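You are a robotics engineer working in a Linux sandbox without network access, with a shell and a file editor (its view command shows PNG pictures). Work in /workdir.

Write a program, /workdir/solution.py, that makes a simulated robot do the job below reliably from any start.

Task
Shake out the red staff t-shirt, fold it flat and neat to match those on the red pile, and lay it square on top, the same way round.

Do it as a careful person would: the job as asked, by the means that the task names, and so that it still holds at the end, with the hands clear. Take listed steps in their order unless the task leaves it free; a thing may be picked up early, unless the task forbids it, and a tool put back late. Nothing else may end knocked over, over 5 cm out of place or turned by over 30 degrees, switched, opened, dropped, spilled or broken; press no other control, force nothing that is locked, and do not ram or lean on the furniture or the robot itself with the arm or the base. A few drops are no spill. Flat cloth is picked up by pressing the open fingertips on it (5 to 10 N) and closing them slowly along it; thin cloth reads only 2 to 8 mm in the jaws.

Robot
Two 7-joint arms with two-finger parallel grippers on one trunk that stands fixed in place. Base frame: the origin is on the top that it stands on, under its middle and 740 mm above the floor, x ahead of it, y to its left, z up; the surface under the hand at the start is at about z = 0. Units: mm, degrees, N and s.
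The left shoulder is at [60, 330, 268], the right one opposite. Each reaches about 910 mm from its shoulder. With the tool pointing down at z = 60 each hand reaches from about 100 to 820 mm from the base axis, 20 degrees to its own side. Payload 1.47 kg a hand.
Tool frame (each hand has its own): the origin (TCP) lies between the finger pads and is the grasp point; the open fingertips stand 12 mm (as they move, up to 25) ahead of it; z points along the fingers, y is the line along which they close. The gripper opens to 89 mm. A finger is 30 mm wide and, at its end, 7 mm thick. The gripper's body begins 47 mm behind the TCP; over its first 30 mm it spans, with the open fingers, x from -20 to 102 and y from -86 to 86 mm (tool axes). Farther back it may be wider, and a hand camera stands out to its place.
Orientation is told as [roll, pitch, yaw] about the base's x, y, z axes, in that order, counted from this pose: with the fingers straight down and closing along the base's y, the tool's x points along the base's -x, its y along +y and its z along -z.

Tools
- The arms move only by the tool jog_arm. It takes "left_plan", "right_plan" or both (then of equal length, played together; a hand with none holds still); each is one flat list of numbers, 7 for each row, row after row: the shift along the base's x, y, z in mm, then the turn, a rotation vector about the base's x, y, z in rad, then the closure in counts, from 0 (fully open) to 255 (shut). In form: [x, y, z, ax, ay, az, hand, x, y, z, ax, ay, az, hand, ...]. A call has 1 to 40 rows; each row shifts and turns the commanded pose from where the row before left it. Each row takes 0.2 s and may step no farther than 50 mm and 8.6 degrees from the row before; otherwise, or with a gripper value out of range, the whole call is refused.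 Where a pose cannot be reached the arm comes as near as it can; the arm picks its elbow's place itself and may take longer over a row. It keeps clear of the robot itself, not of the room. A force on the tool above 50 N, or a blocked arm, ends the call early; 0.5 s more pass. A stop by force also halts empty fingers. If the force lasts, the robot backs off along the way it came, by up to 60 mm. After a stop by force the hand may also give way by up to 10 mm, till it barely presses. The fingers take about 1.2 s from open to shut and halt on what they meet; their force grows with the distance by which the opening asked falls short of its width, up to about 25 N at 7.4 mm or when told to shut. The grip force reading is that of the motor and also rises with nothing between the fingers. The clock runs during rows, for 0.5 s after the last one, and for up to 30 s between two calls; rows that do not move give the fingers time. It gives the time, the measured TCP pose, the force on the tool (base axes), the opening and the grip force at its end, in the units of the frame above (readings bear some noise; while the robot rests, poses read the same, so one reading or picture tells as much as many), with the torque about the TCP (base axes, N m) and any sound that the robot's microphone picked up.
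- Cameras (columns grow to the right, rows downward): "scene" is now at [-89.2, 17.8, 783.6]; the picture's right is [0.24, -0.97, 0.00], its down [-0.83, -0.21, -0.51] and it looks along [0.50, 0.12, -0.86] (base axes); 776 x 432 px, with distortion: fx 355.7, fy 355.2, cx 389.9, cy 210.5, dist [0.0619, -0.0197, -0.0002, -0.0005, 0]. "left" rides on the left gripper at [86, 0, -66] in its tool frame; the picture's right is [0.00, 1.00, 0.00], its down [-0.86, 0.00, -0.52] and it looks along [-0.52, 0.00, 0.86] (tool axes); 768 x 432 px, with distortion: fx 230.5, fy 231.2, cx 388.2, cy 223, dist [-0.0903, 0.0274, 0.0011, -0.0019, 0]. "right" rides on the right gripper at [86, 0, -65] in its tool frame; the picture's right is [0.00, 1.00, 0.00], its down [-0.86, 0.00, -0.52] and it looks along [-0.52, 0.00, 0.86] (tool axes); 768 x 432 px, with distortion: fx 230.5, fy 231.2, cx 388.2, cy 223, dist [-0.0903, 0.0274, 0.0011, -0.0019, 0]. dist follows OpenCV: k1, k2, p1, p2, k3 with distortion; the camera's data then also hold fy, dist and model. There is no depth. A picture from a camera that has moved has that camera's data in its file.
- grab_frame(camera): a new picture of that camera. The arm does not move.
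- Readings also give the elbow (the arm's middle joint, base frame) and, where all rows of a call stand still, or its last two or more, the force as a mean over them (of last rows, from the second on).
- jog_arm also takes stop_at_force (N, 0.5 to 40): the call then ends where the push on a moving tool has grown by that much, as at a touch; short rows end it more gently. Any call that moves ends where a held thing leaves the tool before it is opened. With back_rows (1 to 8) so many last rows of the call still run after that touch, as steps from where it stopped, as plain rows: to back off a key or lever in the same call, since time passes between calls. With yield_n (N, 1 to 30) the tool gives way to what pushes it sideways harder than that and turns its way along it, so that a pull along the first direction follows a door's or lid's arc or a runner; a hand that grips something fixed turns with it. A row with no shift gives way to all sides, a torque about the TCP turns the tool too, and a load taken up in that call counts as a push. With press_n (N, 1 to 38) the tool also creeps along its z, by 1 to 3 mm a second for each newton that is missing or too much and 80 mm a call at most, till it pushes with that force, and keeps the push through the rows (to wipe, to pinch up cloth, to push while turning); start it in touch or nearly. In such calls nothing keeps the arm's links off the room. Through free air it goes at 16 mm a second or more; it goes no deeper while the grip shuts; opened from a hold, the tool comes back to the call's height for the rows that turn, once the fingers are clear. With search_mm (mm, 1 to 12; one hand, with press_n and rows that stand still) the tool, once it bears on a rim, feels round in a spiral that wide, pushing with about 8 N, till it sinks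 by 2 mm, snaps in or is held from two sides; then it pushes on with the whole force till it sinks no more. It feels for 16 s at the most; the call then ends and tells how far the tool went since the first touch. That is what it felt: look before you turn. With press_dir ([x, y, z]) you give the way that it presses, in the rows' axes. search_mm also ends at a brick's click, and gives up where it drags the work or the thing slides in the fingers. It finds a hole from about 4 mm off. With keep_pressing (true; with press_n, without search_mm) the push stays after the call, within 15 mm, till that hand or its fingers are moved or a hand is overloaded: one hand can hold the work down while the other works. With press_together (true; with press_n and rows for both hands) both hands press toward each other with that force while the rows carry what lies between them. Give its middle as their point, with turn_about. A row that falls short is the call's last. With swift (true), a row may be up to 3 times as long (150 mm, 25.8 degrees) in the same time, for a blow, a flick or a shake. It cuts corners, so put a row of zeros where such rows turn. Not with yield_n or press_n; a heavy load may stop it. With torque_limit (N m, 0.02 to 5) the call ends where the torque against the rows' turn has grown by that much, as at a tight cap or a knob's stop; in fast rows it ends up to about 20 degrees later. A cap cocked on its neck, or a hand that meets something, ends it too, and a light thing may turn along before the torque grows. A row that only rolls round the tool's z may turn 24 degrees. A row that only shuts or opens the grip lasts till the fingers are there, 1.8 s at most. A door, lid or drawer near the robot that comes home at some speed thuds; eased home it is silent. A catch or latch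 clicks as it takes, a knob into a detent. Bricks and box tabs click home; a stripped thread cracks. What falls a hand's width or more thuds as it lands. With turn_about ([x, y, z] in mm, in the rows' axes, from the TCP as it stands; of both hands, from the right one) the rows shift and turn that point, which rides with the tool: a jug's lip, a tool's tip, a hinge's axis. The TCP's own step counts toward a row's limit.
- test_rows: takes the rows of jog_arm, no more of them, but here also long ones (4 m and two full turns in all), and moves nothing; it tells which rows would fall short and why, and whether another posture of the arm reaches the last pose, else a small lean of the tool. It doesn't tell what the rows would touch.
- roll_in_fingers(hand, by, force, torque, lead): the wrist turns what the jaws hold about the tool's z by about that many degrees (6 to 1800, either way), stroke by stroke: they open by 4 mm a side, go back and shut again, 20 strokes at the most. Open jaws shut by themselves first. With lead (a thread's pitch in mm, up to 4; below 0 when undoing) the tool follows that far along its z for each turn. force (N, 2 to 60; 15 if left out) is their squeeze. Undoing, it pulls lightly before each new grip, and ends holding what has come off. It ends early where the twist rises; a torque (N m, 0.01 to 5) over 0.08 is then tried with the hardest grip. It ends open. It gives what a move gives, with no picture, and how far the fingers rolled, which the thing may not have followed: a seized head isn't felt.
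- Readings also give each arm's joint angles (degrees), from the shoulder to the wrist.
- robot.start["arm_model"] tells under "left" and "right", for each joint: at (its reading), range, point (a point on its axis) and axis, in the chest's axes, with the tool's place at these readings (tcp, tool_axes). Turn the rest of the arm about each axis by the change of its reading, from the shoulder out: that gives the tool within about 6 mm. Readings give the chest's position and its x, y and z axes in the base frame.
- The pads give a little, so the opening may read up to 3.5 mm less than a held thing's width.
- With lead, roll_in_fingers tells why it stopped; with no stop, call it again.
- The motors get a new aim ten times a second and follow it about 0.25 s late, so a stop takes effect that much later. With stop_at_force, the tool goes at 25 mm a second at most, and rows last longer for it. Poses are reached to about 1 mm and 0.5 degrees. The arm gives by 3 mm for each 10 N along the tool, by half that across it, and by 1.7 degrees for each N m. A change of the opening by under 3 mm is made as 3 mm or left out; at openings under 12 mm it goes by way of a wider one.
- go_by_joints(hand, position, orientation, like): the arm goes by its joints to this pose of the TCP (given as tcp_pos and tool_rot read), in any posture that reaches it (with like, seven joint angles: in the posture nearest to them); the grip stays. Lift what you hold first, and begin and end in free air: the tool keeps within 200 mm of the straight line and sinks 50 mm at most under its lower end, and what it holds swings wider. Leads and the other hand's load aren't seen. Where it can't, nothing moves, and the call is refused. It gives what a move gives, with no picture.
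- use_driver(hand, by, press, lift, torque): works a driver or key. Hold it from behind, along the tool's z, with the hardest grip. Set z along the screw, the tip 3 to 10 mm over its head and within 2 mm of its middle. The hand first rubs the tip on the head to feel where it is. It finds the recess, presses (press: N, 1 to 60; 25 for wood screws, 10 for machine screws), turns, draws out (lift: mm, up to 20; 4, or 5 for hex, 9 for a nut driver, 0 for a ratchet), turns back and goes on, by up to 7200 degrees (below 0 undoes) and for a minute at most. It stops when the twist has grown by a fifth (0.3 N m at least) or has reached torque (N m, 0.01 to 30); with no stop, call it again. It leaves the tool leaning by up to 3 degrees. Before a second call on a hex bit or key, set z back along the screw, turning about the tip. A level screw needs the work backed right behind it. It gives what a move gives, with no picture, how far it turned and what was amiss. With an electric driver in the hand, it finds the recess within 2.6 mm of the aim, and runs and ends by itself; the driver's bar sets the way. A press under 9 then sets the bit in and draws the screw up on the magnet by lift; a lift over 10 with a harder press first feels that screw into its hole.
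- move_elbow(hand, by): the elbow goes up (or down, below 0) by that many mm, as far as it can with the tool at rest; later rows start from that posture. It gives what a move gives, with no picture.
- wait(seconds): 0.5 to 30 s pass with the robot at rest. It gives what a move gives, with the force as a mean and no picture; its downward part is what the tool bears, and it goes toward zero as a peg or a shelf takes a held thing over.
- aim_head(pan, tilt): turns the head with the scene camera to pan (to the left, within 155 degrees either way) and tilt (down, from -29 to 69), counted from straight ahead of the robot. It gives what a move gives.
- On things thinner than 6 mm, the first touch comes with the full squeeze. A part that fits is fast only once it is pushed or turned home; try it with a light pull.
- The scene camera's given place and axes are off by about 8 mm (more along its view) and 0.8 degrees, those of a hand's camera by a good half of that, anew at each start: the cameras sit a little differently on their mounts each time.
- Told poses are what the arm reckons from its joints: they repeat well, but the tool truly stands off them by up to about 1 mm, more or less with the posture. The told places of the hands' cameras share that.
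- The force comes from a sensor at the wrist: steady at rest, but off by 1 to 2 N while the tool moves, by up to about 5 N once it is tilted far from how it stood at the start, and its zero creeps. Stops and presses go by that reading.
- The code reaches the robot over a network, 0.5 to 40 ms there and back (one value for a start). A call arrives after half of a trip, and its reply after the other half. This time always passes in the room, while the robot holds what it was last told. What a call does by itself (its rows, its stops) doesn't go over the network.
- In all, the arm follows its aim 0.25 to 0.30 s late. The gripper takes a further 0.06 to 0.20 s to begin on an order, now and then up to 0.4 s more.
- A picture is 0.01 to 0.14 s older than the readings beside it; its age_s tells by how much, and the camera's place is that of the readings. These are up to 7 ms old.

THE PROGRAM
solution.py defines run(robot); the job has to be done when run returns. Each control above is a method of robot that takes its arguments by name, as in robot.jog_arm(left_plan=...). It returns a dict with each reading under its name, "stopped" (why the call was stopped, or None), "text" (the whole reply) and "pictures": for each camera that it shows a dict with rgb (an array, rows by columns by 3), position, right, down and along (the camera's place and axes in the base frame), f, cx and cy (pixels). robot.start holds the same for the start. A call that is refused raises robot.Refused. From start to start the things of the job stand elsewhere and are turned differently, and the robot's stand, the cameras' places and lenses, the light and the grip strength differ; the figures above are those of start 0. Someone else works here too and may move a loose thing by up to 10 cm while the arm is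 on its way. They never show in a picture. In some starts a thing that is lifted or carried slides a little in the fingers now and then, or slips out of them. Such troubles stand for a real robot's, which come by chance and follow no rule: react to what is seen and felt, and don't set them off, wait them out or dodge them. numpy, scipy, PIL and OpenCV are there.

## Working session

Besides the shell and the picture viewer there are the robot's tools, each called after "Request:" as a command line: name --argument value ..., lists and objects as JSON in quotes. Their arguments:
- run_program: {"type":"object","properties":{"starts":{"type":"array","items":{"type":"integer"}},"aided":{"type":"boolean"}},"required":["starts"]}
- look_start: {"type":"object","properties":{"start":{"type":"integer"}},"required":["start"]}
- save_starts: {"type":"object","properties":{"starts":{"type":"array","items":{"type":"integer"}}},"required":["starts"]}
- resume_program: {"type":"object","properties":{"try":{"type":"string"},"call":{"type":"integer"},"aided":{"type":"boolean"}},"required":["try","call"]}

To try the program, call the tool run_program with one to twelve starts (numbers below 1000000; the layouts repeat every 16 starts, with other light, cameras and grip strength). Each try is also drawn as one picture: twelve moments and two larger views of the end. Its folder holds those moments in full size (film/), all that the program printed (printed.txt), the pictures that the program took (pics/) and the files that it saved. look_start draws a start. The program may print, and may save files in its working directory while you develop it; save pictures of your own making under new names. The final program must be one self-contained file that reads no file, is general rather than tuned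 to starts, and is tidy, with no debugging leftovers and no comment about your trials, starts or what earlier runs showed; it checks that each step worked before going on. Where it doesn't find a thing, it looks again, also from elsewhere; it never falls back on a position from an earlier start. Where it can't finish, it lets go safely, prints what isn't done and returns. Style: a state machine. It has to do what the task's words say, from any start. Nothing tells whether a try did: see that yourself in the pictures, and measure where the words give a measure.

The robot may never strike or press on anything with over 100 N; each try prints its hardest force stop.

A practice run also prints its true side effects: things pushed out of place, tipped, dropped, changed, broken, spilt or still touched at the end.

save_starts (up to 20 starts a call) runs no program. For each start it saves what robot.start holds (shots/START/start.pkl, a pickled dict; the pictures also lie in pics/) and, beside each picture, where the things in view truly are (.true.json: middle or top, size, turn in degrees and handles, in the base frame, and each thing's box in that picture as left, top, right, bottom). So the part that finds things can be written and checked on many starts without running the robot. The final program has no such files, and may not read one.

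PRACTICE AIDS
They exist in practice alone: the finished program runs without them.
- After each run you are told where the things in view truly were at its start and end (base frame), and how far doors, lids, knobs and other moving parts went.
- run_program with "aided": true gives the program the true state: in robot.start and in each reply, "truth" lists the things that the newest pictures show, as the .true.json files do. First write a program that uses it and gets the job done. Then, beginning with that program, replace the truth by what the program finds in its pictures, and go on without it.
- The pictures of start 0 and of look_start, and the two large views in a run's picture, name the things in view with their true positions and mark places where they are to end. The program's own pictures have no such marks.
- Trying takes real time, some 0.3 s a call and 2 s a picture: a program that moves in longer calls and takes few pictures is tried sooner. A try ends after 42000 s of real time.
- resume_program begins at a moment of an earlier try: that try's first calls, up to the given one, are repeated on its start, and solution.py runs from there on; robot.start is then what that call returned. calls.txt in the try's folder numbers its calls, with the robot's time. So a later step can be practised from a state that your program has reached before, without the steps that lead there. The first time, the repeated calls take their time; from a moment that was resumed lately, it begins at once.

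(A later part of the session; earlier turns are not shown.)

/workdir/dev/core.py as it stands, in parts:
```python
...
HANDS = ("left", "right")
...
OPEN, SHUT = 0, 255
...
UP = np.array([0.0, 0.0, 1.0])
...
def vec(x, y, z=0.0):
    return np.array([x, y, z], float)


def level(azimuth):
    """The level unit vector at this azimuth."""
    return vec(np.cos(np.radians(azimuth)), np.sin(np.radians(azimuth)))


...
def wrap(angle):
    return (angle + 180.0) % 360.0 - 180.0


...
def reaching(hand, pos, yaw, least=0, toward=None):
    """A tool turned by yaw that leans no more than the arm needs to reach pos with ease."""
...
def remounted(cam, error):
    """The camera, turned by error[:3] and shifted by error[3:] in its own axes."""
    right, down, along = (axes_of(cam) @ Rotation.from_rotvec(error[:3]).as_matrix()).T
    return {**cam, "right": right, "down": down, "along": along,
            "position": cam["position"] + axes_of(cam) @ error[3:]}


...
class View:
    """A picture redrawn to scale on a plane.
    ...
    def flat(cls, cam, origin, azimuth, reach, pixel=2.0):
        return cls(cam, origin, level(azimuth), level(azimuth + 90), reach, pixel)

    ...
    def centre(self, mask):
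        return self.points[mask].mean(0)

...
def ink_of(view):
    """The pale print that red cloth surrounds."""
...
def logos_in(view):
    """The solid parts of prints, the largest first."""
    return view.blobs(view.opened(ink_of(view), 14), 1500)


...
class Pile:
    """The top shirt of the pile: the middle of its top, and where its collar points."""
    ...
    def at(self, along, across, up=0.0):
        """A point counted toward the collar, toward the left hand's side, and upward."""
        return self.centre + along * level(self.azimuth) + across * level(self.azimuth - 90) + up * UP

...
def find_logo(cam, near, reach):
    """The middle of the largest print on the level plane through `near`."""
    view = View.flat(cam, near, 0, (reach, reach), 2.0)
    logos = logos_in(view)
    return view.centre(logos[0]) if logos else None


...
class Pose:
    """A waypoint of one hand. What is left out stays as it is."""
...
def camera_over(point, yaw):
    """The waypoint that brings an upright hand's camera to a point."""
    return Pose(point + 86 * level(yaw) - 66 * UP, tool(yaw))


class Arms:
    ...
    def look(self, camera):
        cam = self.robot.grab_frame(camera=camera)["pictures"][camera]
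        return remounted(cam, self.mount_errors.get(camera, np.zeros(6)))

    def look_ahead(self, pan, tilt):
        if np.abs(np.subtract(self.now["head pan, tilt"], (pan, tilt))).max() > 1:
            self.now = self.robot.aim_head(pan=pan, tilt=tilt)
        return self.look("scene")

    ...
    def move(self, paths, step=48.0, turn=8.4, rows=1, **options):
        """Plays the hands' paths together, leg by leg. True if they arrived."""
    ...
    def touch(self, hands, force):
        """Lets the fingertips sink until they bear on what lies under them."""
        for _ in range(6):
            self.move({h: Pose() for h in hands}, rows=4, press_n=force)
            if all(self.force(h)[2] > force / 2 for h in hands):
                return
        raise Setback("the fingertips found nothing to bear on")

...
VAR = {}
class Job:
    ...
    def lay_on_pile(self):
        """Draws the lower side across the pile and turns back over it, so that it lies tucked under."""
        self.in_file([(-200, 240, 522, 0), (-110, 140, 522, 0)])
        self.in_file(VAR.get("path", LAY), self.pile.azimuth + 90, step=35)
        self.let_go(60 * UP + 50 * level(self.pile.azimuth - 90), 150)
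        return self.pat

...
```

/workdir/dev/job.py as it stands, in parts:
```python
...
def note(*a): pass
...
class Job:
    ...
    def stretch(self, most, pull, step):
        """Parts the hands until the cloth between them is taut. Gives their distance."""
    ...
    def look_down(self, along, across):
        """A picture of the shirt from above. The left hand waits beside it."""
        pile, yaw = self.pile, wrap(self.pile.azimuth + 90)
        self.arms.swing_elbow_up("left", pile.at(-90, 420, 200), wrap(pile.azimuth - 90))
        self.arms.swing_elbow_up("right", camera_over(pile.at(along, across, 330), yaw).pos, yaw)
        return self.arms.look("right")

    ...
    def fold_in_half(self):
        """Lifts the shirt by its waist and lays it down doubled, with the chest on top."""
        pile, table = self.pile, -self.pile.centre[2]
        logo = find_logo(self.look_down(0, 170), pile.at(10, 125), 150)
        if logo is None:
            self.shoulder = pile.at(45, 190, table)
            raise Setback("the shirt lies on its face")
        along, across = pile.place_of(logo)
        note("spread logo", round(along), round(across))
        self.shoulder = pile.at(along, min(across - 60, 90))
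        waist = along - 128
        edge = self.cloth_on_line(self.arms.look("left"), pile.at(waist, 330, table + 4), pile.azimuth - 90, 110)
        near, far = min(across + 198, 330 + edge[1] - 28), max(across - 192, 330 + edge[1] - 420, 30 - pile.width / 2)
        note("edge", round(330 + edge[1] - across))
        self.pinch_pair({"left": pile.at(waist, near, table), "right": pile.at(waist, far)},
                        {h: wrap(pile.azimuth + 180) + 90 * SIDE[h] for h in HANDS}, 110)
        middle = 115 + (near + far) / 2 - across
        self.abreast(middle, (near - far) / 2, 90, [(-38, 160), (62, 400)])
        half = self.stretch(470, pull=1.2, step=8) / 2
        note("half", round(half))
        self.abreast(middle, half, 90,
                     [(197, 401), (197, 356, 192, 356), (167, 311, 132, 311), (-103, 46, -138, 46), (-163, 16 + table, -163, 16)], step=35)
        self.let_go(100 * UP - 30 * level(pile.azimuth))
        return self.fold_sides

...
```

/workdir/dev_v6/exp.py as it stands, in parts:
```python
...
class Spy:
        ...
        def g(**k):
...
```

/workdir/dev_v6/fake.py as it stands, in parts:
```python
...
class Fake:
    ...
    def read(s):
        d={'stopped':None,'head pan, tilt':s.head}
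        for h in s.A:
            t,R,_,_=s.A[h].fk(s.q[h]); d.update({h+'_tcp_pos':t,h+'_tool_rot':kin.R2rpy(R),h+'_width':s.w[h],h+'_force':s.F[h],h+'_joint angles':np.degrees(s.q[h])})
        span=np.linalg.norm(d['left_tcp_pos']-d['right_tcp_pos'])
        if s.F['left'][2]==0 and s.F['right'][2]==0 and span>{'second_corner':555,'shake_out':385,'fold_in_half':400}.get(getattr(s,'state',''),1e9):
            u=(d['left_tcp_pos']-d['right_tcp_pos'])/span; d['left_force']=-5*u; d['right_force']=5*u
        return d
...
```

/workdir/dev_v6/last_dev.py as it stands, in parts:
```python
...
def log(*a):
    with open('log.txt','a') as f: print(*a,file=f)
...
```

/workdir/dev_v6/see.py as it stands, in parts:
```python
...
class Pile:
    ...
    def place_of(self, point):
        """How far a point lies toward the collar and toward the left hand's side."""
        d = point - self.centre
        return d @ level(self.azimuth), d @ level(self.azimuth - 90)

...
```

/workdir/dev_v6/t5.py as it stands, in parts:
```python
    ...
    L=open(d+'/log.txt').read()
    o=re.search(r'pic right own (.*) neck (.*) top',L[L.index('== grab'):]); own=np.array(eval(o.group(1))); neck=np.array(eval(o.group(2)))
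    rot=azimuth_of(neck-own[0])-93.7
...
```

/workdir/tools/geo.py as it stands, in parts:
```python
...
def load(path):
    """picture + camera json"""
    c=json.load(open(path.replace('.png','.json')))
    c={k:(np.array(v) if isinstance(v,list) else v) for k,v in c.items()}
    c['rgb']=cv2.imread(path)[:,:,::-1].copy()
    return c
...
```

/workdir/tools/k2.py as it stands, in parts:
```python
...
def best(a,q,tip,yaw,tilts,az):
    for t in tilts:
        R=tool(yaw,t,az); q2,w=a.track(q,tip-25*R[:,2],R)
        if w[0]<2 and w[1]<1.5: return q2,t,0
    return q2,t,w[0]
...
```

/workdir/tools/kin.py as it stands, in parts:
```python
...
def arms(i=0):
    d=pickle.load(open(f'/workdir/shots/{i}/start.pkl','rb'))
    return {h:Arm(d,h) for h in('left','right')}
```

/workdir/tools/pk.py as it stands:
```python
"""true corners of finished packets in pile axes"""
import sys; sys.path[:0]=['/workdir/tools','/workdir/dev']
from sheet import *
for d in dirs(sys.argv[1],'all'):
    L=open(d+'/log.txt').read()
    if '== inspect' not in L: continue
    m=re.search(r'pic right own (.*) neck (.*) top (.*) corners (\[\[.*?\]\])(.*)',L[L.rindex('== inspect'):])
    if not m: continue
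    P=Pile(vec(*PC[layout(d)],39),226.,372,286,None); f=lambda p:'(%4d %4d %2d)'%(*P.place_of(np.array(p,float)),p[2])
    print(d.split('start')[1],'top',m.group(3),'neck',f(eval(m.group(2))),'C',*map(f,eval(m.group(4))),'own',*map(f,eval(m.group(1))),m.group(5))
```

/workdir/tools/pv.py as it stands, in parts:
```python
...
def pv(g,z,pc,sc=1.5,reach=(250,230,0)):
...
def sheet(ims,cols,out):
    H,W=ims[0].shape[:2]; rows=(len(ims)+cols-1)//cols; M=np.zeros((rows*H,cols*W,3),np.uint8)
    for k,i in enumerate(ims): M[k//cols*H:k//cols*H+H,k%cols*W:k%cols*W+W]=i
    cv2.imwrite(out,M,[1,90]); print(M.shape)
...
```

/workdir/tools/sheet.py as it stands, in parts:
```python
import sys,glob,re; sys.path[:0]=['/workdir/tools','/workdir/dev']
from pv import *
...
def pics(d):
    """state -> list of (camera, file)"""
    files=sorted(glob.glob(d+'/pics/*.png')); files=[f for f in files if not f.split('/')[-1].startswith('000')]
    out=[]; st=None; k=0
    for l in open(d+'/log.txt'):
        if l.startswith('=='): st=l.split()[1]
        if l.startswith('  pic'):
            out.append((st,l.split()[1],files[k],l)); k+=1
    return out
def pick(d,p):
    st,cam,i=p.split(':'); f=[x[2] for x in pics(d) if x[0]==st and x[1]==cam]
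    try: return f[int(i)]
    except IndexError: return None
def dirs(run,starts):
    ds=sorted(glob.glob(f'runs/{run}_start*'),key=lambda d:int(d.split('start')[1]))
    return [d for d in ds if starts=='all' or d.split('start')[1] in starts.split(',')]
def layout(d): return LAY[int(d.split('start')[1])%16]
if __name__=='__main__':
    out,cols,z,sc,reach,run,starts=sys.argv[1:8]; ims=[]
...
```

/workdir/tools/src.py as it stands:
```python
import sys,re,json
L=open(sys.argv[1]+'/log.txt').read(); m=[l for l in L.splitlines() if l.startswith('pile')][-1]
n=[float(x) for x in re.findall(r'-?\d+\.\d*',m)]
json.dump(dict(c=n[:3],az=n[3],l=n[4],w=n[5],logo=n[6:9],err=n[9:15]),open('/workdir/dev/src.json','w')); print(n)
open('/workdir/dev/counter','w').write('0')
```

View /workdir/viz/a.png

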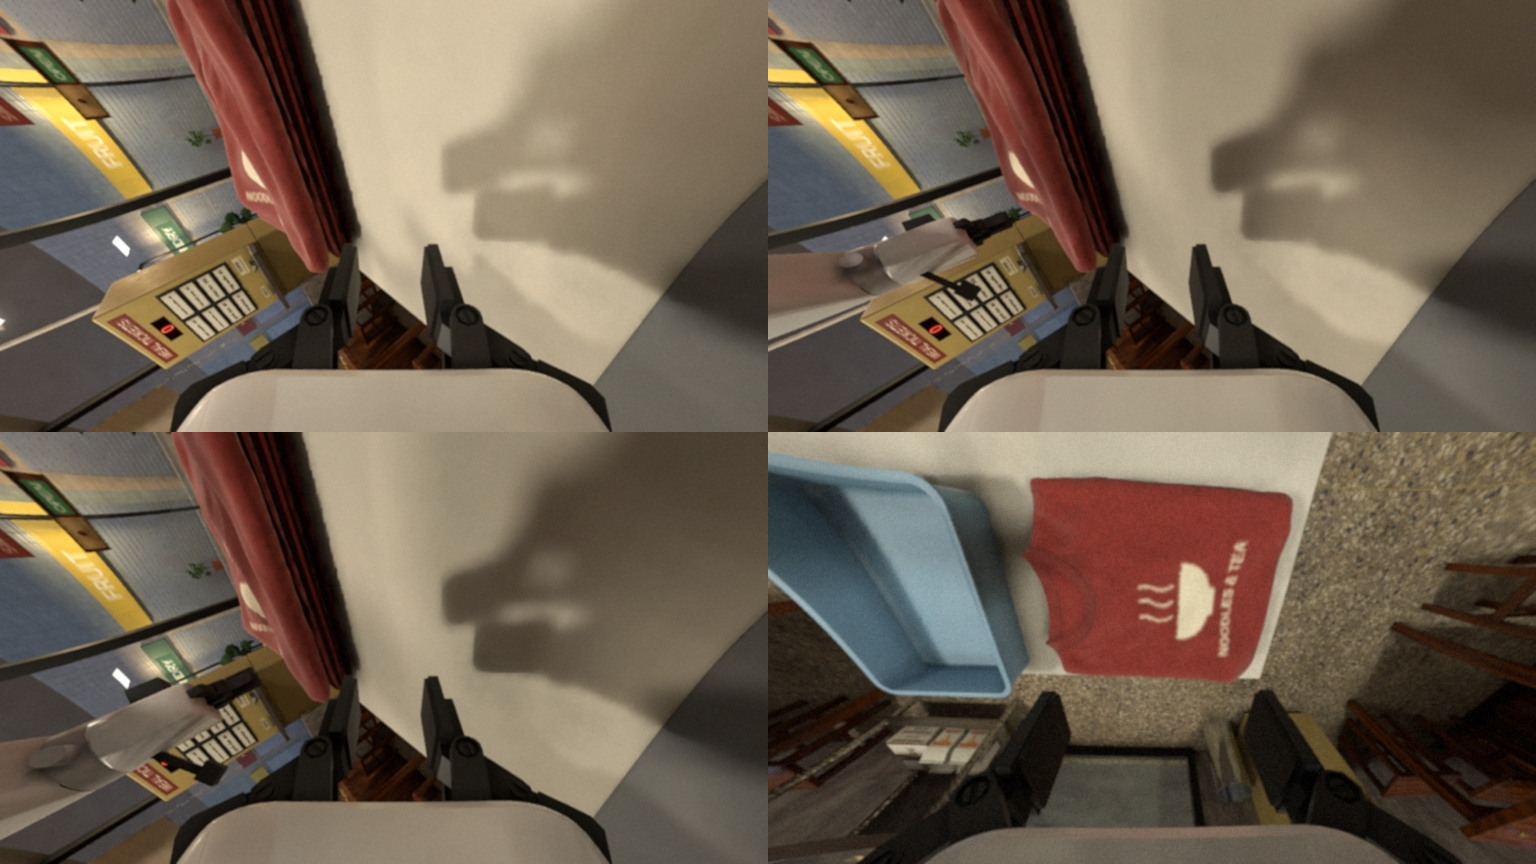

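```bash
cd /workdir && cat > dev/t11.py <<'E'
import sys; sys.path[:0]=['/workdir/tools','/workdir/dev']
from sheet import *
ims=[]
for d in dirs(sys.argv[1],sys.argv[2]):
    L=open(d+'/log.txt').read(); m=[l for l in L.splitlines() if l.startswith('pile')][-1]
    n=[float(x) for x in re.findall(r'-?\d+\.\d*',m)]; err=np.array(n[9:15])/[57,57,57,1,1,1]
    cams=[remounted(load(pick(d,f'inspect:right:{i}')),err) for i in (-2,-1)]
    zs=np.arange(30,104,2.); S=[]
    for z in zs:
        P=Pile(vec(*PC[layout(d)],z),226.,372,286,None); g=[]
        for c in cams:
            v=View(c,P.at(0,0),level(P.azimuth),-level(P.azimuth-90),(210,170),1.5); x=np.log(v.rgb[...,0]); x=x-cv2.GaussianBlur(x,(0,0),4); x=np.clip(x,-.04,.04); g.append(x)
        B=lambda x:cv2.GaussianBlur(x,(0,0),9)
        S.append(B(g[0]*g[1])/np.sqrt(B(g[0]**2)*B(g[1]**2)))
    S=np.array(S); H=zs[S.argmax(0)]; Q=S.max(0)
    im=cv2.applyColorMap(np.clip((H-35)*4,0,255).astype(np.uint8),cv2.COLORMAP_JET); im[Q<0.15]=0
    cv2.putText(im,d.split('start')[1],(4,14),0,0.5,(255,255,255),1); ims.append(im); print(np.median(Q))
sheet(ims,6,'viz/a.png')
E
python dev/t11.py 030 all
```

```text
0.5630605
0.48661968
0.55550665
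0.54331994
0.63744646
0.5737537
0.6057004
0.56640214
0.5504169
0.7476716
0.56470853
0.7208159
(562, 1362, 3)
```

View /workdir/viz/a.png

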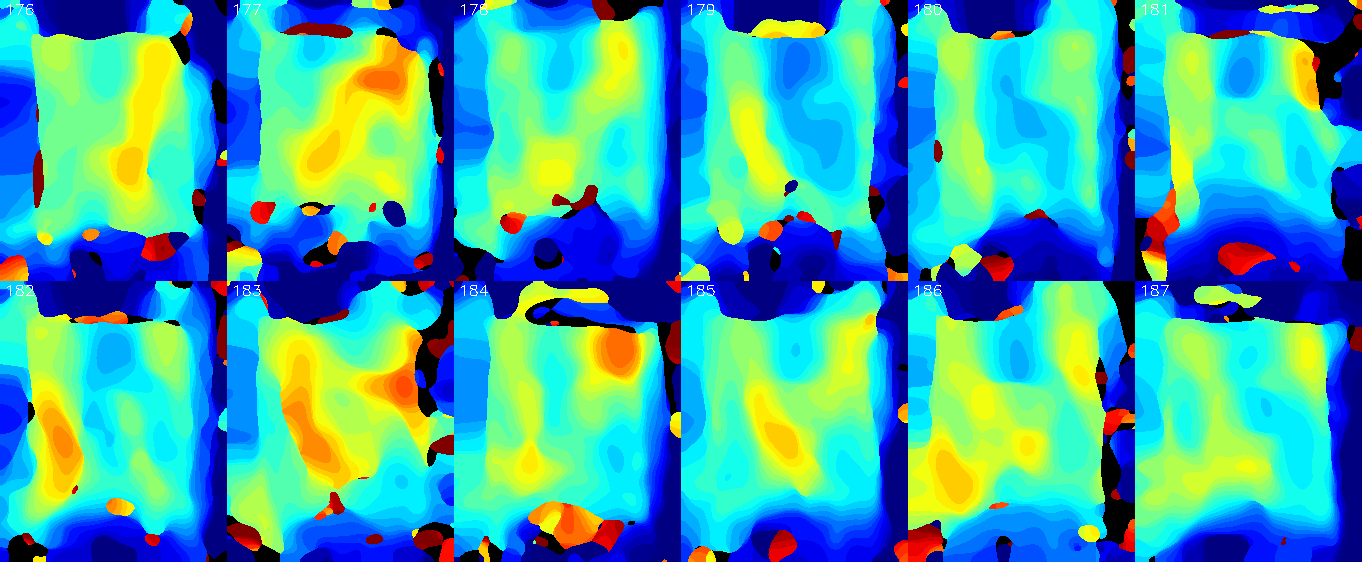

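```bash
cd /workdir && cat >> dev/see.py <<'E'


def relief(cams, pile):
    """Points on the cloth that lies on the pile, from the height at which two pictures of its weave match best."""
    def blurred(picture, size):
        return cv2.GaussianBlur(picture, (0, 0), size)
    heights, matches = np.arange(0.0, 70.0, 2.0), []
    for up in heights:
        views = [View.flat(cam, pile.at(0, 0, up), pile.azimuth, (pile.length / 2, pile.width / 2), 1.5) for cam in cams]
        shades = [np.log(view.rgb[..., 0]) for view in views]
        first, second = (np.clip(shade - blurred(shade, 4), -0.04, 0.04) for shade in shades)
        matches.append(blurred(first * second, 9) / np.sqrt(blurred(first ** 2, 9) * blurred(second ** 2, 9)))
    view = views[0]
    inner = (np.abs(view.s + 15) < pile.length / 2 - 45) & (np.abs(view.t) < pile.width / 2 - 25)
    sure = inner & (np.max(matches, 0) > 0.3)
    points = view.points.copy()
    points[..., 2] = pile.centre[2] + heights[np.argmax(matches, 0)]
    return points[sure]
E
cat > dev/e3.py <<'E'
# resume of the side lay: pile from the source try, variant from a counter
def L(dl=(0,0,0),lean=(0,0,0),al=-110,ac=(-65,-157,-102),up=(367,289,265)):
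    mid=[(a,c,(u+d,u),k) for a,c,u,d,k in zip((al,al,al-6),ac,up,dl,lean)]
    return [(al,100,522,0),(al,78,478,0),*mid,(-134,(77,70),92,20),(-139,(124,116),18,30)]
VARIANTS=[dict(path=L(lean=(66,78,76),al=-108),rounds=3)]
class E(Job):
    def two(s):
        a=s.arms; P=s.pile; cams=[]
        for along, across, up, turn in ((0, 110, 360, 90), (-150, 0, 300, 0)):
            a.move({"right": camera_over(P.at(along, across, up), wrap(P.azimuth + turn))}); cams.append(a.look('right'))
        return cams
    def run(s):
        import json
        src=json.load(open('/workdir/dev/src.json'))
        s.pile=Pile(np.array(src['c']),src['az'],src['l'],src['w'],np.array(src['logo']))
        s.span=246; s.arms.grip={h:SHUT for h in HANDS}
        s.arms.mount_errors['right']=np.array(src['err'])/[57,57,57,1,1,1]
        k=int(open('/workdir/dev/counter').read()); open('/workdir/dev/counter','w').write(str(k+1))
        VAR.update(VARIANTS[k]); log('var',k,VAR)
        s.lay_on_pile(); log('== inspect'); a=s.arms; P=s.pile
        a.move({"left": Pose(P.at(-150, 400, 250), grip=OPEN), "right": [Pose(P.at(60, 170, 200), grip=OPEN)]})
        for r in range(VAR.get('rounds',0)+1):
            pts=relief(s.two(),P); h=pts[:,2]-P.centre[2]
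            log('relief',len(pts),np.percentile(h,[5,50,95,99.5]).round())
            if r==VAR.get('rounds',0): break
            for _ in range(3):
                top=np.percentile(pts[:,2],99.5); c=pts[pts[:,2]>=top]; p=c[np.argmin(np.linalg.norm(c-np.median(c,0),axis=1))]
                pts=pts[np.linalg.norm(pts[:,:2]-p[:2],axis=1)>55]
                R=reaching('right',p+60*UP,-90)
                a.move({'right':[Pose(p+70*UP,R,SHUT),Pose(vec(*p[:2],P.centre[2]+45))]}); a.touch(['right'],8)
                a.move({'right':Pose(p+70*UP)}); log('pat',np.round(P.place_of(p)),round(p[2]))
            a.move({'right':Pose(grip=OPEN)})
def setup(n): return E
E
echo 0 > dev/counter; python dev/build.py dev dev/e3.py
```

```text
(no output)
```

Request:
resume_program --try "030_start178" --call 99 --aided true

```text
start 178: the program ran to its end; ended at 258 s after 50 calls; force stops 0; side effects: none; picture: runs/035_start178/film.png
truly, at the start (base frame, mm): red staff t-shirt middle [337.0, 5.0, 46.0], its own corners (two of the hem, then the upper outer ends) [[350.0, -101.0, 2.0], [349.0, -64.0, 1.0], [420.0, -58.0, 30.0], [408.0, -65.0, 4.0]], the middle of its top edge [327.0, 66.0, 80.0], 12% lying open; folded staff t-shirt middle [538.0, -265.0, 29.0], turned 136.0 degrees; folded staff t-shirt middle [537.0, -272.0, 9.0], turned 134.0 degrees
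truly, at the end (base frame, mm): red staff t-shirt middle [552.0, -250.0, 50.0], its own corners (two of the hem, then the upper outer ends) [[494.0, -338.0, 44.0], [404.0, -277.0, 51.0], [494.0, -317.0, 52.0], [477.0, -239.0, 40.0]], the middle of its top edge [433.0, -394.0, 41.0], 30% lying open; folded staff t-shirt middle [538.0, -265.0, 29.0], turned 136.0 degrees; folded staff t-shirt middle [537.0, -272.0, 9.0], turned 134.0 degrees
```

```bash
cd /workdir; grep -E "^pat|pic|^relief" runs/035_start178/log.txt | sed 's/own .* neck/neck/' | cut -c1-150; python tools/pk.py 035 | cut -c1-100; cat > dev/t12.py <<'E'
import sys; sys.path[:0]=['/workdir/tools','/workdir/dev']
from sheet import *
import json
def hmap(cams,lay,tag):
    zs=np.arange(30,110,2.); S=[]
    for z in zs:
        P=Pile(vec(*PC[lay],z),226.,372,286,None); g=[]
        for c in cams:
            v=View(c,P.at(0,0),level(P.azimuth),-level(P.azimuth-90),(210,170),1.5); x=np.log(v.rgb[...,0]); x=x-cv2.GaussianBlur(x,(0,0),4); x=np.clip(x,-.04,.04); g.append(x)
        B=lambda x:cv2.GaussianBlur(x,(0,0),9)
        S.append(B(g[0]*g[1])/np.sqrt(B(g[0]**2)*B(g[1]**2)))
    S=np.array(S); H=zs[S.argmax(0)]; Q=S.max(0)
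    im=cv2.applyColorMap(np.clip((H-35)*4,0,255).astype(np.uint8),cv2.COLORMAP_JET); im[Q<0.3]=0
    cv2.putText(im,tag,(4,14),0,0.5,(255,255,255),1); return im
if __name__=='__main__':
    err=np.array(json.load(open('dev/src.json'))['err'])/[57,57,57,1,1,1]; ims=[]
    for r in sys.argv[2:]:
        f=sorted(glob.glob(f'runs/{r}_start*/pics/*right.png')); f=[x for x in f if not x.split('/')[-1].startswith('000')]
        for a,b in zip(f[::2],f[1::2]):
            ims.append(hmap([remounted(load(x),err) for x in (a,b)],sys.argv[1],r)); 
            ims.append(cv2.resize(pv(a,60,PC[sys.argv[1]],1/1.5,(210,170,0)),ims[-1].shape[1::-1]))
    sheet(ims,8,'viz/a.png')
E
python dev/t12.py C 035
```

```text
  pic right neck [434, -394, 41] top 94.0 corners [[565, -41, 55], [330, -279, 55], [533, -476, 51], [757, -233, 62]] open 0.3 centre [552.0, -250.0, 
  pic right neck [434, -394, 41] top 94.0 corners [[565, -41, 55], [330, -279, 55], [533, -476, 51], [757, -233, 62]] open 0.3 centre [552.0, -250.0, 
relief 24636 [20. 28. 39. 68.]
pat [ 78. -32.] 104
pat [-120.  -95.] 82
pat [26. 25.] 72
  pic right neck [433, -394, 41] top 86.0 corners [[564, -41, 57], [329, -277, 53], [533, -476, 50], [757, -231, 53]] open 0.3 centre [552.0, -250.0, 
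  pic right neck [433, -394, 41] top 86.0 corners [[564, -41, 57], [329, -277, 53], [533, -476, 50], [757, -231, 53]] open 0.3 centre [552.0, -250.0, 
relief 24683 [18. 26. 34. 38.]
pat [-126. -108.] 76
pat [-126.   88.] 72
pat [-57. -63.] 70
  pic right neck [433, -394, 41] top 80.0 corners [[566, -41, 56], [329, -277, 54], [533, -476, 50], [757, -223, 60]] open 0.3 centre [552.0, -250.0, 
  pic right neck [433, -394, 41] top 80.0 corners [[566, -41, 56], [329, -277, 54], [533, -476, 50], [757, -223, 60]] open 0.3 centre [552.0, -250.0, 
relief 24923 [16. 26. 32. 38.]
pat [-126. -107.] 76
pat [83. 94.] 70
pat [-124.   88.] 68
  pic right neck [433, -394, 41] top 78.0 corners [[566, -42, 54], [328, -277, 53], [533, -476, 50], [758, -225, 58]] open 0.3 centre [552.0, -250.0, 
  pic right neck [433, -394, 41] top 78.0 corners [[566, -42, 54], [328, -277, 53], [533, -476, 50], [758, -225, 58]] open 0.3 centre [552.0, -250.0, 
relief 24986 [16. 26. 32. 36.]
178 top 94.0 neck ( 165  -14 41) C (-179  136 55) ( 154  139 55) ( 155 -142 51) (-175 -135 62) own (
(281, 1816, 3)
```

View /workdir/viz/a.png

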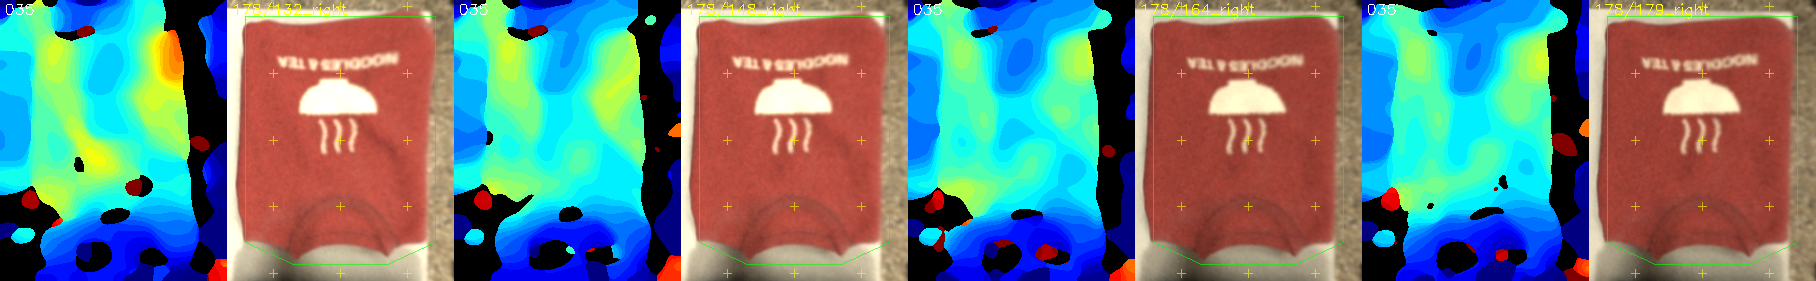

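```bash
cd /workdir; sed -n '/== spread/,/== fold_sides/p' runs/030_start185/log.txt | grep -v "^    q" | cut -c1-260; grep -n "go_by\|grab" runs/030_start185/calls.txt | tail -16
```

```text
== spread
jog t=110.4 L[104, 332, 692][-34, 22, 120] F[-0.6, -2.3, -1.2] w3.2 R[423, 18, 691][52, -10, -38] F[-1.3, 0.3, -0.1] w4.0 
aim t=111.7 L[104, 332, 693][-34, 22, 120] F[-0.9, -2.0, -1.2] w3.2 R[424, 18, 690][51, -10, -38] F[-1.5, 0.9, -0.7] w4.0 
  pic scene own [[444, 7, 689], [97, 344, 685], [155, 358, 130], [447, 7, 139]] neck [289, 164, 38] top 698.0 corners [[154, 383, 146], [97, 344, 685], [427, -3, 156], [522, 23, 136]] open 0.09 centre [293.0, 174.0, 344.0]
follow (array([-0.,  0.,  0.]), 1.0, -1, 2)
jog t=119.8 L[432, 222, 53][0, 0, 127] F[0.8, -1.0, 0.0] w2.8 R[744, -82, 79][13, -10, -34] F[-0.9, 0.8, -0.7] w4.0 
jog t=122.8 L[432, 221, 173][1, 0, 127] F[0.0, -0.1, 0.1] w54.5 R[744, -82, 197][13, -10, -34] F[0.0, 0.2, -0.2] w54.0 
== fold_in_half
go_ t=124.7 L[226, 94, 237][0, 0, 137] F[0.2, 0.2, 0.0] w54.5 R[744, -82, 197][13, -10, -34] F[-0.1, 0.3, -0.1] w54.0 
go_ t=126.7 L[227, 94, 237][0, 0, 137] F[0.1, 0.1, 0.0] w54.5 R[410, -202, 300][0, 0, -43] F[0.3, -0.1, -0.1] w54.0 
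  pic right own [[702, -151, -144], [402, 174, -129], [141, -115, 1], [474, -413, 40]] neck [357, -202, 43] top 86.0 corners [[402, 174, -116], [101, -124, 10], [464, -433, 46], [710, -145, -115]] open 0.52 centre [405.0, -155.0, 16.0]
spread logo 57 104
  pic left own [[702, -151, -144], [402, 174, -129], [141, -115, 1], [474, -413, 40]] neck [357, -202, 43] top 86.0 corners [[402, 174, -116], [101, -124, 10], [464, -433, 46], [710, -145, -115]] open 0.52 centre [405.0, -155.0, 16.0]
edge 242
jog t=129.9 L[301, 0, 28][0, 0, 137] F[-0.2, 0.0, 0.4] w50.4 R[574, -257, 65][0, 0, -43] F[0.4, 0.4, 0.9] w51.1 
jog t=131.2 L[302, -1, 25][0, 0, 137] F[-1.2, 1.2, 6.7] w50.8 R[575, -257, 64][0, 0, -43] F[-1.3, 0.2, 6.5] w51.1 
jog t=134.0 L[302, -2, 27][0, 0, 137] F[-0.4, -1.0, 5.3] w3.6 R[575, -256, 66][0, 0, -43] F[0.2, -0.1, 6.2] w3.6 
jog t=136.7 L[200, -87, 458][0, 0, 137] F[0.1, -0.3, -0.6] w3.6 R[473, -348, 457][0, 0, -44] F[-0.3, 0.5, -1.5] w3.2 
jog t=137.4 L[198, -85, 458][0, 0, 137] F[-0.2, 0.0, -0.5] w3.6 R[476, -350, 458][0, 0, -44] F[-0.1, 0.2, -0.7] w3.2 
jog t=138.2 L[195, -82, 458][0, 0, 137] F[0.0, 0.0, -0.6] w3.6 R[478, -353, 459][0, 0, -44] F[-0.4, 0.5, -0.5] w3.2 
jog t=138.9 L[192, -80, 458][0, 0, 137] F[0.2, 0.0, -0.6] w3.6 R[481, -356, 458][0, 0, -44] F[-0.3, 0.4, -0.3] w3.2 
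jog t=139.7 L[189, -76, 458][0, 0, 137] F[0.4, -0.4, -0.6] w3.6 R[484, -358, 458][0, 0, -44] F[-0.8, 0.5, -0.6] w3.2 
jog t=140.4 L[187, -74, 458][0, 0, 137] F[0.6, -0.6, -0.5] w3.6 R[487, -361, 458][0, 0, -44] F[-0.9, 0.8, -0.5] w3.2 
jog t=141.2 L[184, -71, 458][0, 0, 137] F[1.2, -1.2, -0.5] w3.6 R[490, -364, 458][0, 0, -44] F[-1.3, 1.6, -0.4] w3.2 
half 212
jog t=146.3 L[337, 92, 38][0, 0, 137] F[1.2, -1.9, 0.9] w3.6 R[644, -199, 75][0, 0, -44] F[-1.9, 0.9, 1.2] w3.6 
jog t=148.8 L[358, 116, 137][0, 0, 137] F[-0.1, -0.1, 0.3] w46.8 R[665, -177, 175][0, 0, -44] F[-0.2, 0.4, 0.3] w46.8 
== fold_sides
49:49 83.5 s grab_frame
51:51 86.7 s grab_frame
67:67 108.5 s grab_frame
70:70 111.7 s grab_frame
73:73 124.7 s go_by_joints
74:74 126.7 s go_by_joints
75:75 126.7 s grab_frame
76:76 126.8 s grab_frame
89:89 150.2 s go_by_joints
90:90 152.2 s go_by_joints
91:91 152.2 s grab_frame
97:97 166.3 s grab_frame
117:117 202.3 s grab_frame
119:119 205.1 s grab_frame
121:121 211.0 s go_by_joints
123:123 212.2 s grab_frame
```

```bash
cd /workdir && python - <<'E'
s=open('dev/job.py').read()
s=s.replace('max(across - 192, 330 + edge[1] - 420, 30 - pile.width / 2)','max(across - VAR.get("far", 192), 330 + edge[1] - VAR.get("apart", 420), 30 - pile.width / 2)')
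s=s.replace('middle = 115 + (near + far) / 2 - across','middle = VAR.get("lane", 115) + (near + far) / 2 - across')
s=s.replace('[(-38, 160), (62, 400)])','[(-38, 160), (62, VAR.get("lift", 400))])')
s=s.replace('half = self.stretch(470, pull=1.2, step=8) / 2\n        note("half", round(half))','half = self.stretch(470, pull=1.2, step=8) / 2 - VAR.get("relax", 0)\n        note("half", round(half), VAR.get("peek", 0) and self.arms.look_ahead(-15, 50) and "")')
open('dev/job.py','w').write(s)
E
cat > dev/e4.py <<'E'
# resume of the half fold
VARIANTS=[dict(lane=97,peek=1),dict(relax=10),dict(far=207,apart=450),dict(lift=470,peek=1)]
class E(Job):
    def run(s):
        import json
        src=json.load(open('/workdir/dev/src.json'))
        s.pile=Pile(np.array(src['c']),src['az'],src['l'],src['w'],np.array(src['logo']))
        s.arms.mount_errors['right']=np.array(src['err'])/[57,57,57,1,1,1]
        k=int(open('/workdir/dev/counter').read()); open('/workdir/dev/counter','w').write(str(k+1))
        VAR.update(VARIANTS[k]); log('var',k,VAR)
        s.fold_in_half(); log('== fold_sides'); s.look_down(-10,240)
def setup(n): return E
E
python tools/src.py runs/030_start185; python dev/build.py dev dev/e4.py
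```

```text
[471.12748718, -258.65179443, 36.9, 226.72988891601562, 346.56248474121094, 275.27020263671875, 519.08340412, -207.57462808, 36.9, -0.48, 0.08, 0.09, -1.3, 7.52, 5.06]
```

Request:
resume_program --try "030_start185" --call 74 --aided true

```text
start 185: the program ran to its end; ended at 161 s after 21 calls; force stops 0; side effects: none; picture: runs/036_start185/film.png
truly, at the start (base frame, mm): red staff t-shirt middle [287.0, 7.0, 46.0], its own corners (two of the hem, then the upper outer ends) [[311.0, -97.0, 2.0], [307.0, -61.0, 1.0], [377.0, -46.0, 30.0], [365.0, -55.0, 4.0]], the middle of its top edge [270.0, 67.0, 80.0], 12% lying open; folded staff t-shirt middle [467.0, -265.0, 29.0], turned 136.0 degrees; folded staff t-shirt middle [467.0, -272.0, 9.0], turned 134.0 degrees
truly, at the end (base frame, mm): red staff t-shirt middle [405.0, -173.0, 28.0], its own corners (two of the hem, then the upper outer ends) [[490.0, -423.0, 48.0], [189.0, -96.0, 2.0], [168.0, -44.0, 2.0], [581.0, -434.0, -16.0]], the middle of its top edge [265.0, -301.0, 31.0], 52% lying open; folded staff t-shirt middle [468.0, -265.0, 29.0], turned 136.0 degrees
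```

Request:
resume_program --try "030_start185" --call 74 --aided true

```text
start 185: the program ran to its end; ended at 157 s after 18 calls; force stops 0; side effects: none; picture: runs/037_start185/film.png
truly, at the start (base frame, mm): red staff t-shirt middle [287.0, 7.0, 46.0], its own corners (two of the hem, then the upper outer ends) [[311.0, -97.0, 2.0], [307.0, -61.0, 1.0], [377.0, -46.0, 30.0], [365.0, -55.0, 4.0]], the middle of its top edge [270.0, 67.0, 80.0], 12% lying open; folded staff t-shirt middle [467.0, -265.0, 29.0], turned 136.0 degrees; folded staff t-shirt middle [467.0, -272.0, 9.0], turned 134.0 degrees
truly, at the end (base frame, mm): red staff t-shirt middle [385.0, -161.0, 32.0], its own corners (two of the hem, then the upper outer ends) [[481.0, -404.0, 48.0], [176.0, -77.0, 1.0], [182.0, -18.0, 1.0], [476.0, -373.0, 84.0]], the middle of its top edge [257.0, -296.0, 19.0], 47% lying open; folded staff t-shirt middle [468.0, -265.0, 29.0], turned 136.0 degrees
```

Request:
resume_program --try "030_start185" --call 74 --aided true

```text
start 185: the program ran to its end; ended at 153 s after 19 calls; force stops 0; side effects: none; picture: runs/038_start185/film.png
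truly, at the start (base frame, mm): red staff t-shirt middle [287.0, 7.0, 46.0], its own corners (two of the hem, then the upper outer ends) [[311.0, -97.0, 2.0], [307.0, -61.0, 1.0], [377.0, -46.0, 30.0], [365.0, -55.0, 4.0]], the middle of its top edge [270.0, 67.0, 80.0], 12% lying open; folded staff t-shirt middle [467.0, -265.0, 29.0], turned 136.0 degrees; folded staff t-shirt middle [467.0, -272.0, 9.0], turned 134.0 degrees
truly, at the end (base frame, mm): red staff t-shirt middle [390.0, -159.0, 30.0], its own corners (two of the hem, then the upper outer ends) [[479.0, -406.0, 48.0], [175.0, -82.0, 2.0], [149.0, -29.0, 7.0], [525.0, -407.0, 60.0]], the middle of its top edge [260.0, -289.0, 29.0], 50% lying open; folded staff t-shirt middle [468.0, -265.0, 29.0], turned 136.0 degrees
```

Request:
resume_program --try "030_start185" --call 74 --aided true

```text
start 185: the program ran to its end; ended at 159 s after 20 calls; force stops 0; side effects: none; picture: runs/039_start185/film.png
truly, at the start (base frame, mm): red staff t-shirt middle [287.0, 7.0, 46.0], its own corners (two of the hem, then the upper outer ends) [[311.0, -97.0, 2.0], [307.0, -61.0, 1.0], [377.0, -46.0, 30.0], [365.0, -55.0, 4.0]], the middle of its top edge [270.0, 67.0, 80.0], 12% lying open; folded staff t-shirt middle [467.0, -265.0, 29.0], turned 136.0 degrees; folded staff t-shirt middle [467.0, -272.0, 9.0], turned 134.0 degrees
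truly, at the end (base frame, mm): red staff t-shirt middle [387.0, -159.0, 31.0], its own corners (two of the hem, then the upper outer ends) [[482.0, -396.0, 47.0], [177.0, -89.0, 1.0], [131.0, -33.0, 9.0], [491.0, -391.0, 72.0]], the middle of its top edge [256.0, -283.0, 25.0], 49% lying open; folded staff t-shirt middle [468.0, -265.0, 29.0], turned 136.0 degrees
```

```bash
cd /workdir; f=""; for r in 036 037 038 039; do f="$f $(ls runs/${r}_start*/pics/*right.png | tail -1)"; grep -E "^half" runs/${r}_start185/log.txt; done; python tools/pv.py viz/b.png 4 45 D 0.75 240,300,90 $f; python - <<'E'
import cv2,glob,numpy as np
ims=[cv2.imread(sorted(glob.glob(f'/workdir/runs/{r}_start185/pics/*scene.png'))[-1]) for r in ('036','039')]
b=cv2.imread('/workdir/viz/b.png'); a=np.hstack(ims); a=cv2.resize(a,(b.shape[1],a.shape[0]*b.shape[1]//a.shape[1]))
cv2.imwrite('/workdir/viz/b.png',np.vstack([b,a]))
E
```

```text
half 212 
half 198 0
half 226 0
half 209 
(361, 1804, 3)
```

View /workdir/viz/b.png

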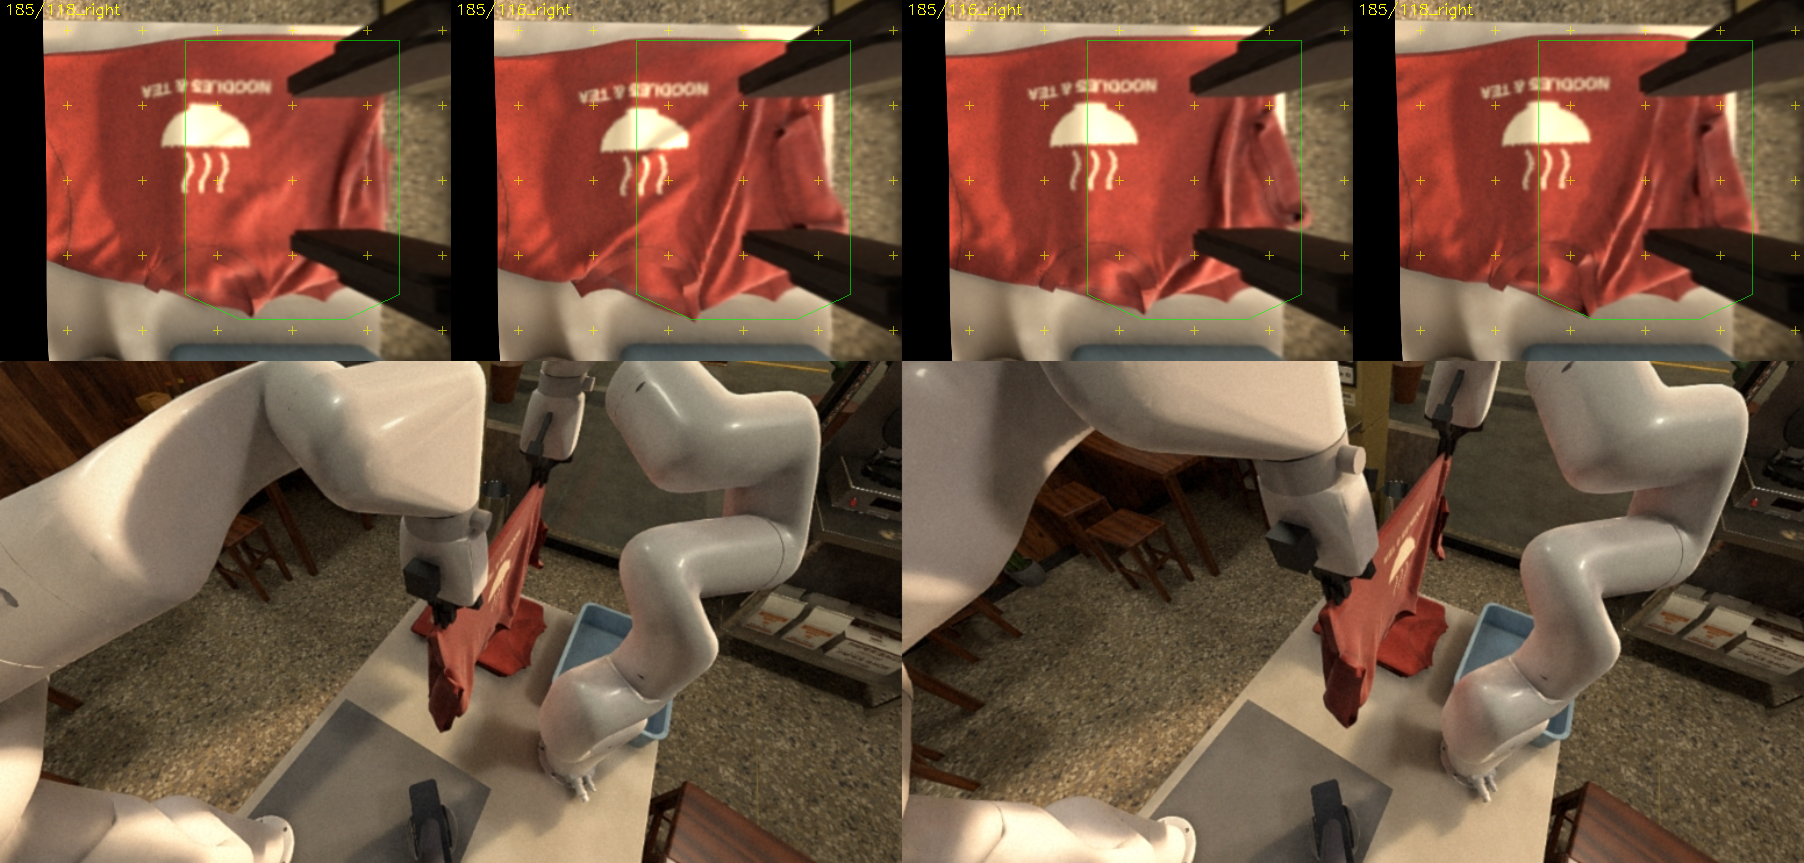

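```bash
cd /workdir; cat > dev/t13.py <<'E'
import sys; sys.path[:0]=['/workdir/tools','/workdir/dev']
from sheet import *
def turn_of(cam,logo):
    v=View.flat(cam,logo,226,(110,130),1.0); ink=ink_of(v); bowl=logos_in(v)[0]
    c=v.centre(bowl); s=v.s-v.s[bowl].mean(); t=v.t-v.t[bowl].mean()
    text=ink&(s<-35)&(s>-85)&(abs(t)<110); steam=ink&(s>28)&(s<95)&(abs(t)<55)
    a=np.degrees(np.arctan(np.polyfit(t[text],s[text],1)[0]))
    b=np.degrees(np.arctan2(t[steam].mean()-t[text].mean(),s[steam].mean()-s[text].mean()))
    return a,b
for run in sys.argv[1:]:
  for d in dirs(run,'all'):
    L=open(d+'/log.txt').read()
    if '== inspect' not in L: continue
    m=[l for l in L.splitlines() if l.startswith('pile')][-1]; n=[float(x) for x in re.findall(r'-?\d+\.\d*',m)]; err=np.array(n[9:15])/[57,57,57,1,1,1]
    P=Pile(np.array(n[:3]),n[3],n[4],n[5],np.array(n[6:9])); out=[]
    for st,p,z in (('fold_sides','fold_sides:right:-1',8),('inspect','inspect:right:-2',24)):
        seg=L[L.rindex('== '+st):]; m=re.search(r'pic right own (.*) neck (.*) top',seg)
        cam=remounted(load(pick(d,p)),err); logo=find_logo(cam,P.at(-60,115 if z==8 else 0,z),120)
        lo=np.array(P.place_of(logo)); a,b=turn_of(cam,logo)
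        nk=np.array(P.place_of(np.array(eval(m.group(2)),float)))-lo if m else (0,0)
        out.append('logo %4d %4d text %5.1f axis %5.1f neck-logo %4d %4d'%(*lo,a,b,*nk))
    print(d[5:],' | '.join(out),'pile logo',np.round(P.place_of(P.logo)))
E
python dev/t13.py 028 030
```

```text
028_start160 logo  -75  115 text  -5.0 axis   9.7 neck-logo  242    4 | logo  -60   -9 text  -1.4 axis  -4.6 neck-logo  240   11 pile logo [-69.  -0.]
028_start161 logo  -69  119 text  -1.8 axis  -7.1 neck-logo  221   31 | logo  -52   -2 text  -0.1 axis  -2.6 neck-logo  222   26 pile logo [-71.   0.]
028_start162 logo  -71  123 text  -2.8 axis  -5.4 neck-logo  231   20 | logo  -66   -8 text  -2.2 axis -10.3 neck-logo  228   12 pile logo [-69.  -0.]
028_start163 logo  -69  116 text  -0.6 axis -10.2 neck-logo  240   12 | logo  -63    0 text   2.0 axis  -4.9 neck-logo  239   12 pile logo [-70.   1.]
028_start166 logo  -69  116 text  -2.7 axis  16.6 neck-logo  234   15 | logo  -63    1 text  -1.2 axis  -7.6 neck-logo  236    5 pile logo [-71.  -1.]
028_start167 logo  -77  117 text   2.3 axis  -3.4 neck-logo  221   45 | logo  -61   -1 text   3.4 axis -11.3 neck-logo  217   40 pile logo [-72.  -1.]
028_start169 logo  -66  121 text  -1.6 axis  -8.0 neck-logo  230   19 | logo  -57   -7 text  -1.5 axis -14.2 neck-logo  229   15 pile logo [-69.  -1.]
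028_start170 logo  -68  116 text   4.9 axis  -4.1 neck-logo  229   30 | logo  -57   -4 text   1.9 axis -15.4 neck-logo  233   29 pile logo [-71.   0.]
028_start172 logo  -62  117 text   3.2 axis -10.1 neck-logo  220   31 | logo  -63   -6 text   2.5 axis  -8.9 neck-logo  234   19 pile logo [-71.   1.]
028_start175 logo  -73  111 text  -0.5 axis   0.6 neck-logo  229   20 | logo  -64   -8 text  -1.4 axis  -8.2 neck-logo  228   11 pile logo [-73.  -1.]
030_start176 logo  -61  116 text  -1.8 axis  -9.1 neck-logo  235    8 | logo  -51   -7 text  -5.7 axis  -1.0 neck-logo  236   -6 pile logo [-71.  -1.]
030_start177 logo  -72  122 text   4.7 axis  -8.3 neck-logo  228   23 | logo  -78  -11 text  -0.6 axis   7.6 neck-logo  237   14 pile logo [-70.  -1.]
030_start178 logo  -60  111 text  -1.3 axis -10.5 neck-logo  229    6 | logo  -63   -7 text  -7.0 axis  -0.9 neck-logo  231  -11 pile logo [-70.  -1.]
030_start179 logo  -62  123 text  -3.2 axis  -5.2 neck-logo  233   18 | logo  -43    5 text  -0.7 axis  -0.7 neck-logo  229    3 pile logo [-70.  -1.]
030_start180 logo  -57  116 text  -2.2 axis  -8.1 neck-logo  230   13 | logo  -51    0 text  -3.5 axis  -1.7 neck-logo  237   -9 pile logo [-70.  -1.]
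030_start181 logo  -63  113 text  -0.4 axis  -9.8 neck-logo  234    9 | logo  -50    3 text   0.2 axis  -2.4 neck-logo  235   -1 pile logo [-69.  -1.]
030_start182 logo  -62  119 text  -3.1 axis  -9.1 neck-logo  230   30 | logo  -40    4 text  -0.2 axis  -3.2 neck-logo  227   19 pile logo [-70.  -1.]
030_start183 logo  -61  115 text  -2.4 axis  -8.2 neck-logo  230   23 | logo  -41    0 text   1.4 axis  -1.7 neck-logo  233   13 pile logo [-72.   0.]
030_start184 logo  -58  114 text  -1.6 axis  -9.9 neck-logo  232   21 | logo  -40   -9 text  -1.4 axis  -9.5 neck-logo  235   19 pile logo [-71.  -0.]
030_start185 logo  -67  113 text  -2.0 axis  -6.1 neck-logo  235   25 | logo  -49    2 text  -2.5 axis  -1.5 neck-logo  233    4 pile logo [-70.   0.]
030_start186 logo  -64  113 text  -0.7 axis  -7.4 neck-logo  232   23 | logo  -48    1 text  -0.6 axis  -3.0 neck-logo  233   13 pile logo [-72.  -1.]
030_start187 logo  -59  112 text   0.5 axis -13.9 neck-logo  233   10 | logo  -43    0 text  -0.6 axis   4.1 neck-logo  235    4 pile logo [-72.   1.]
```

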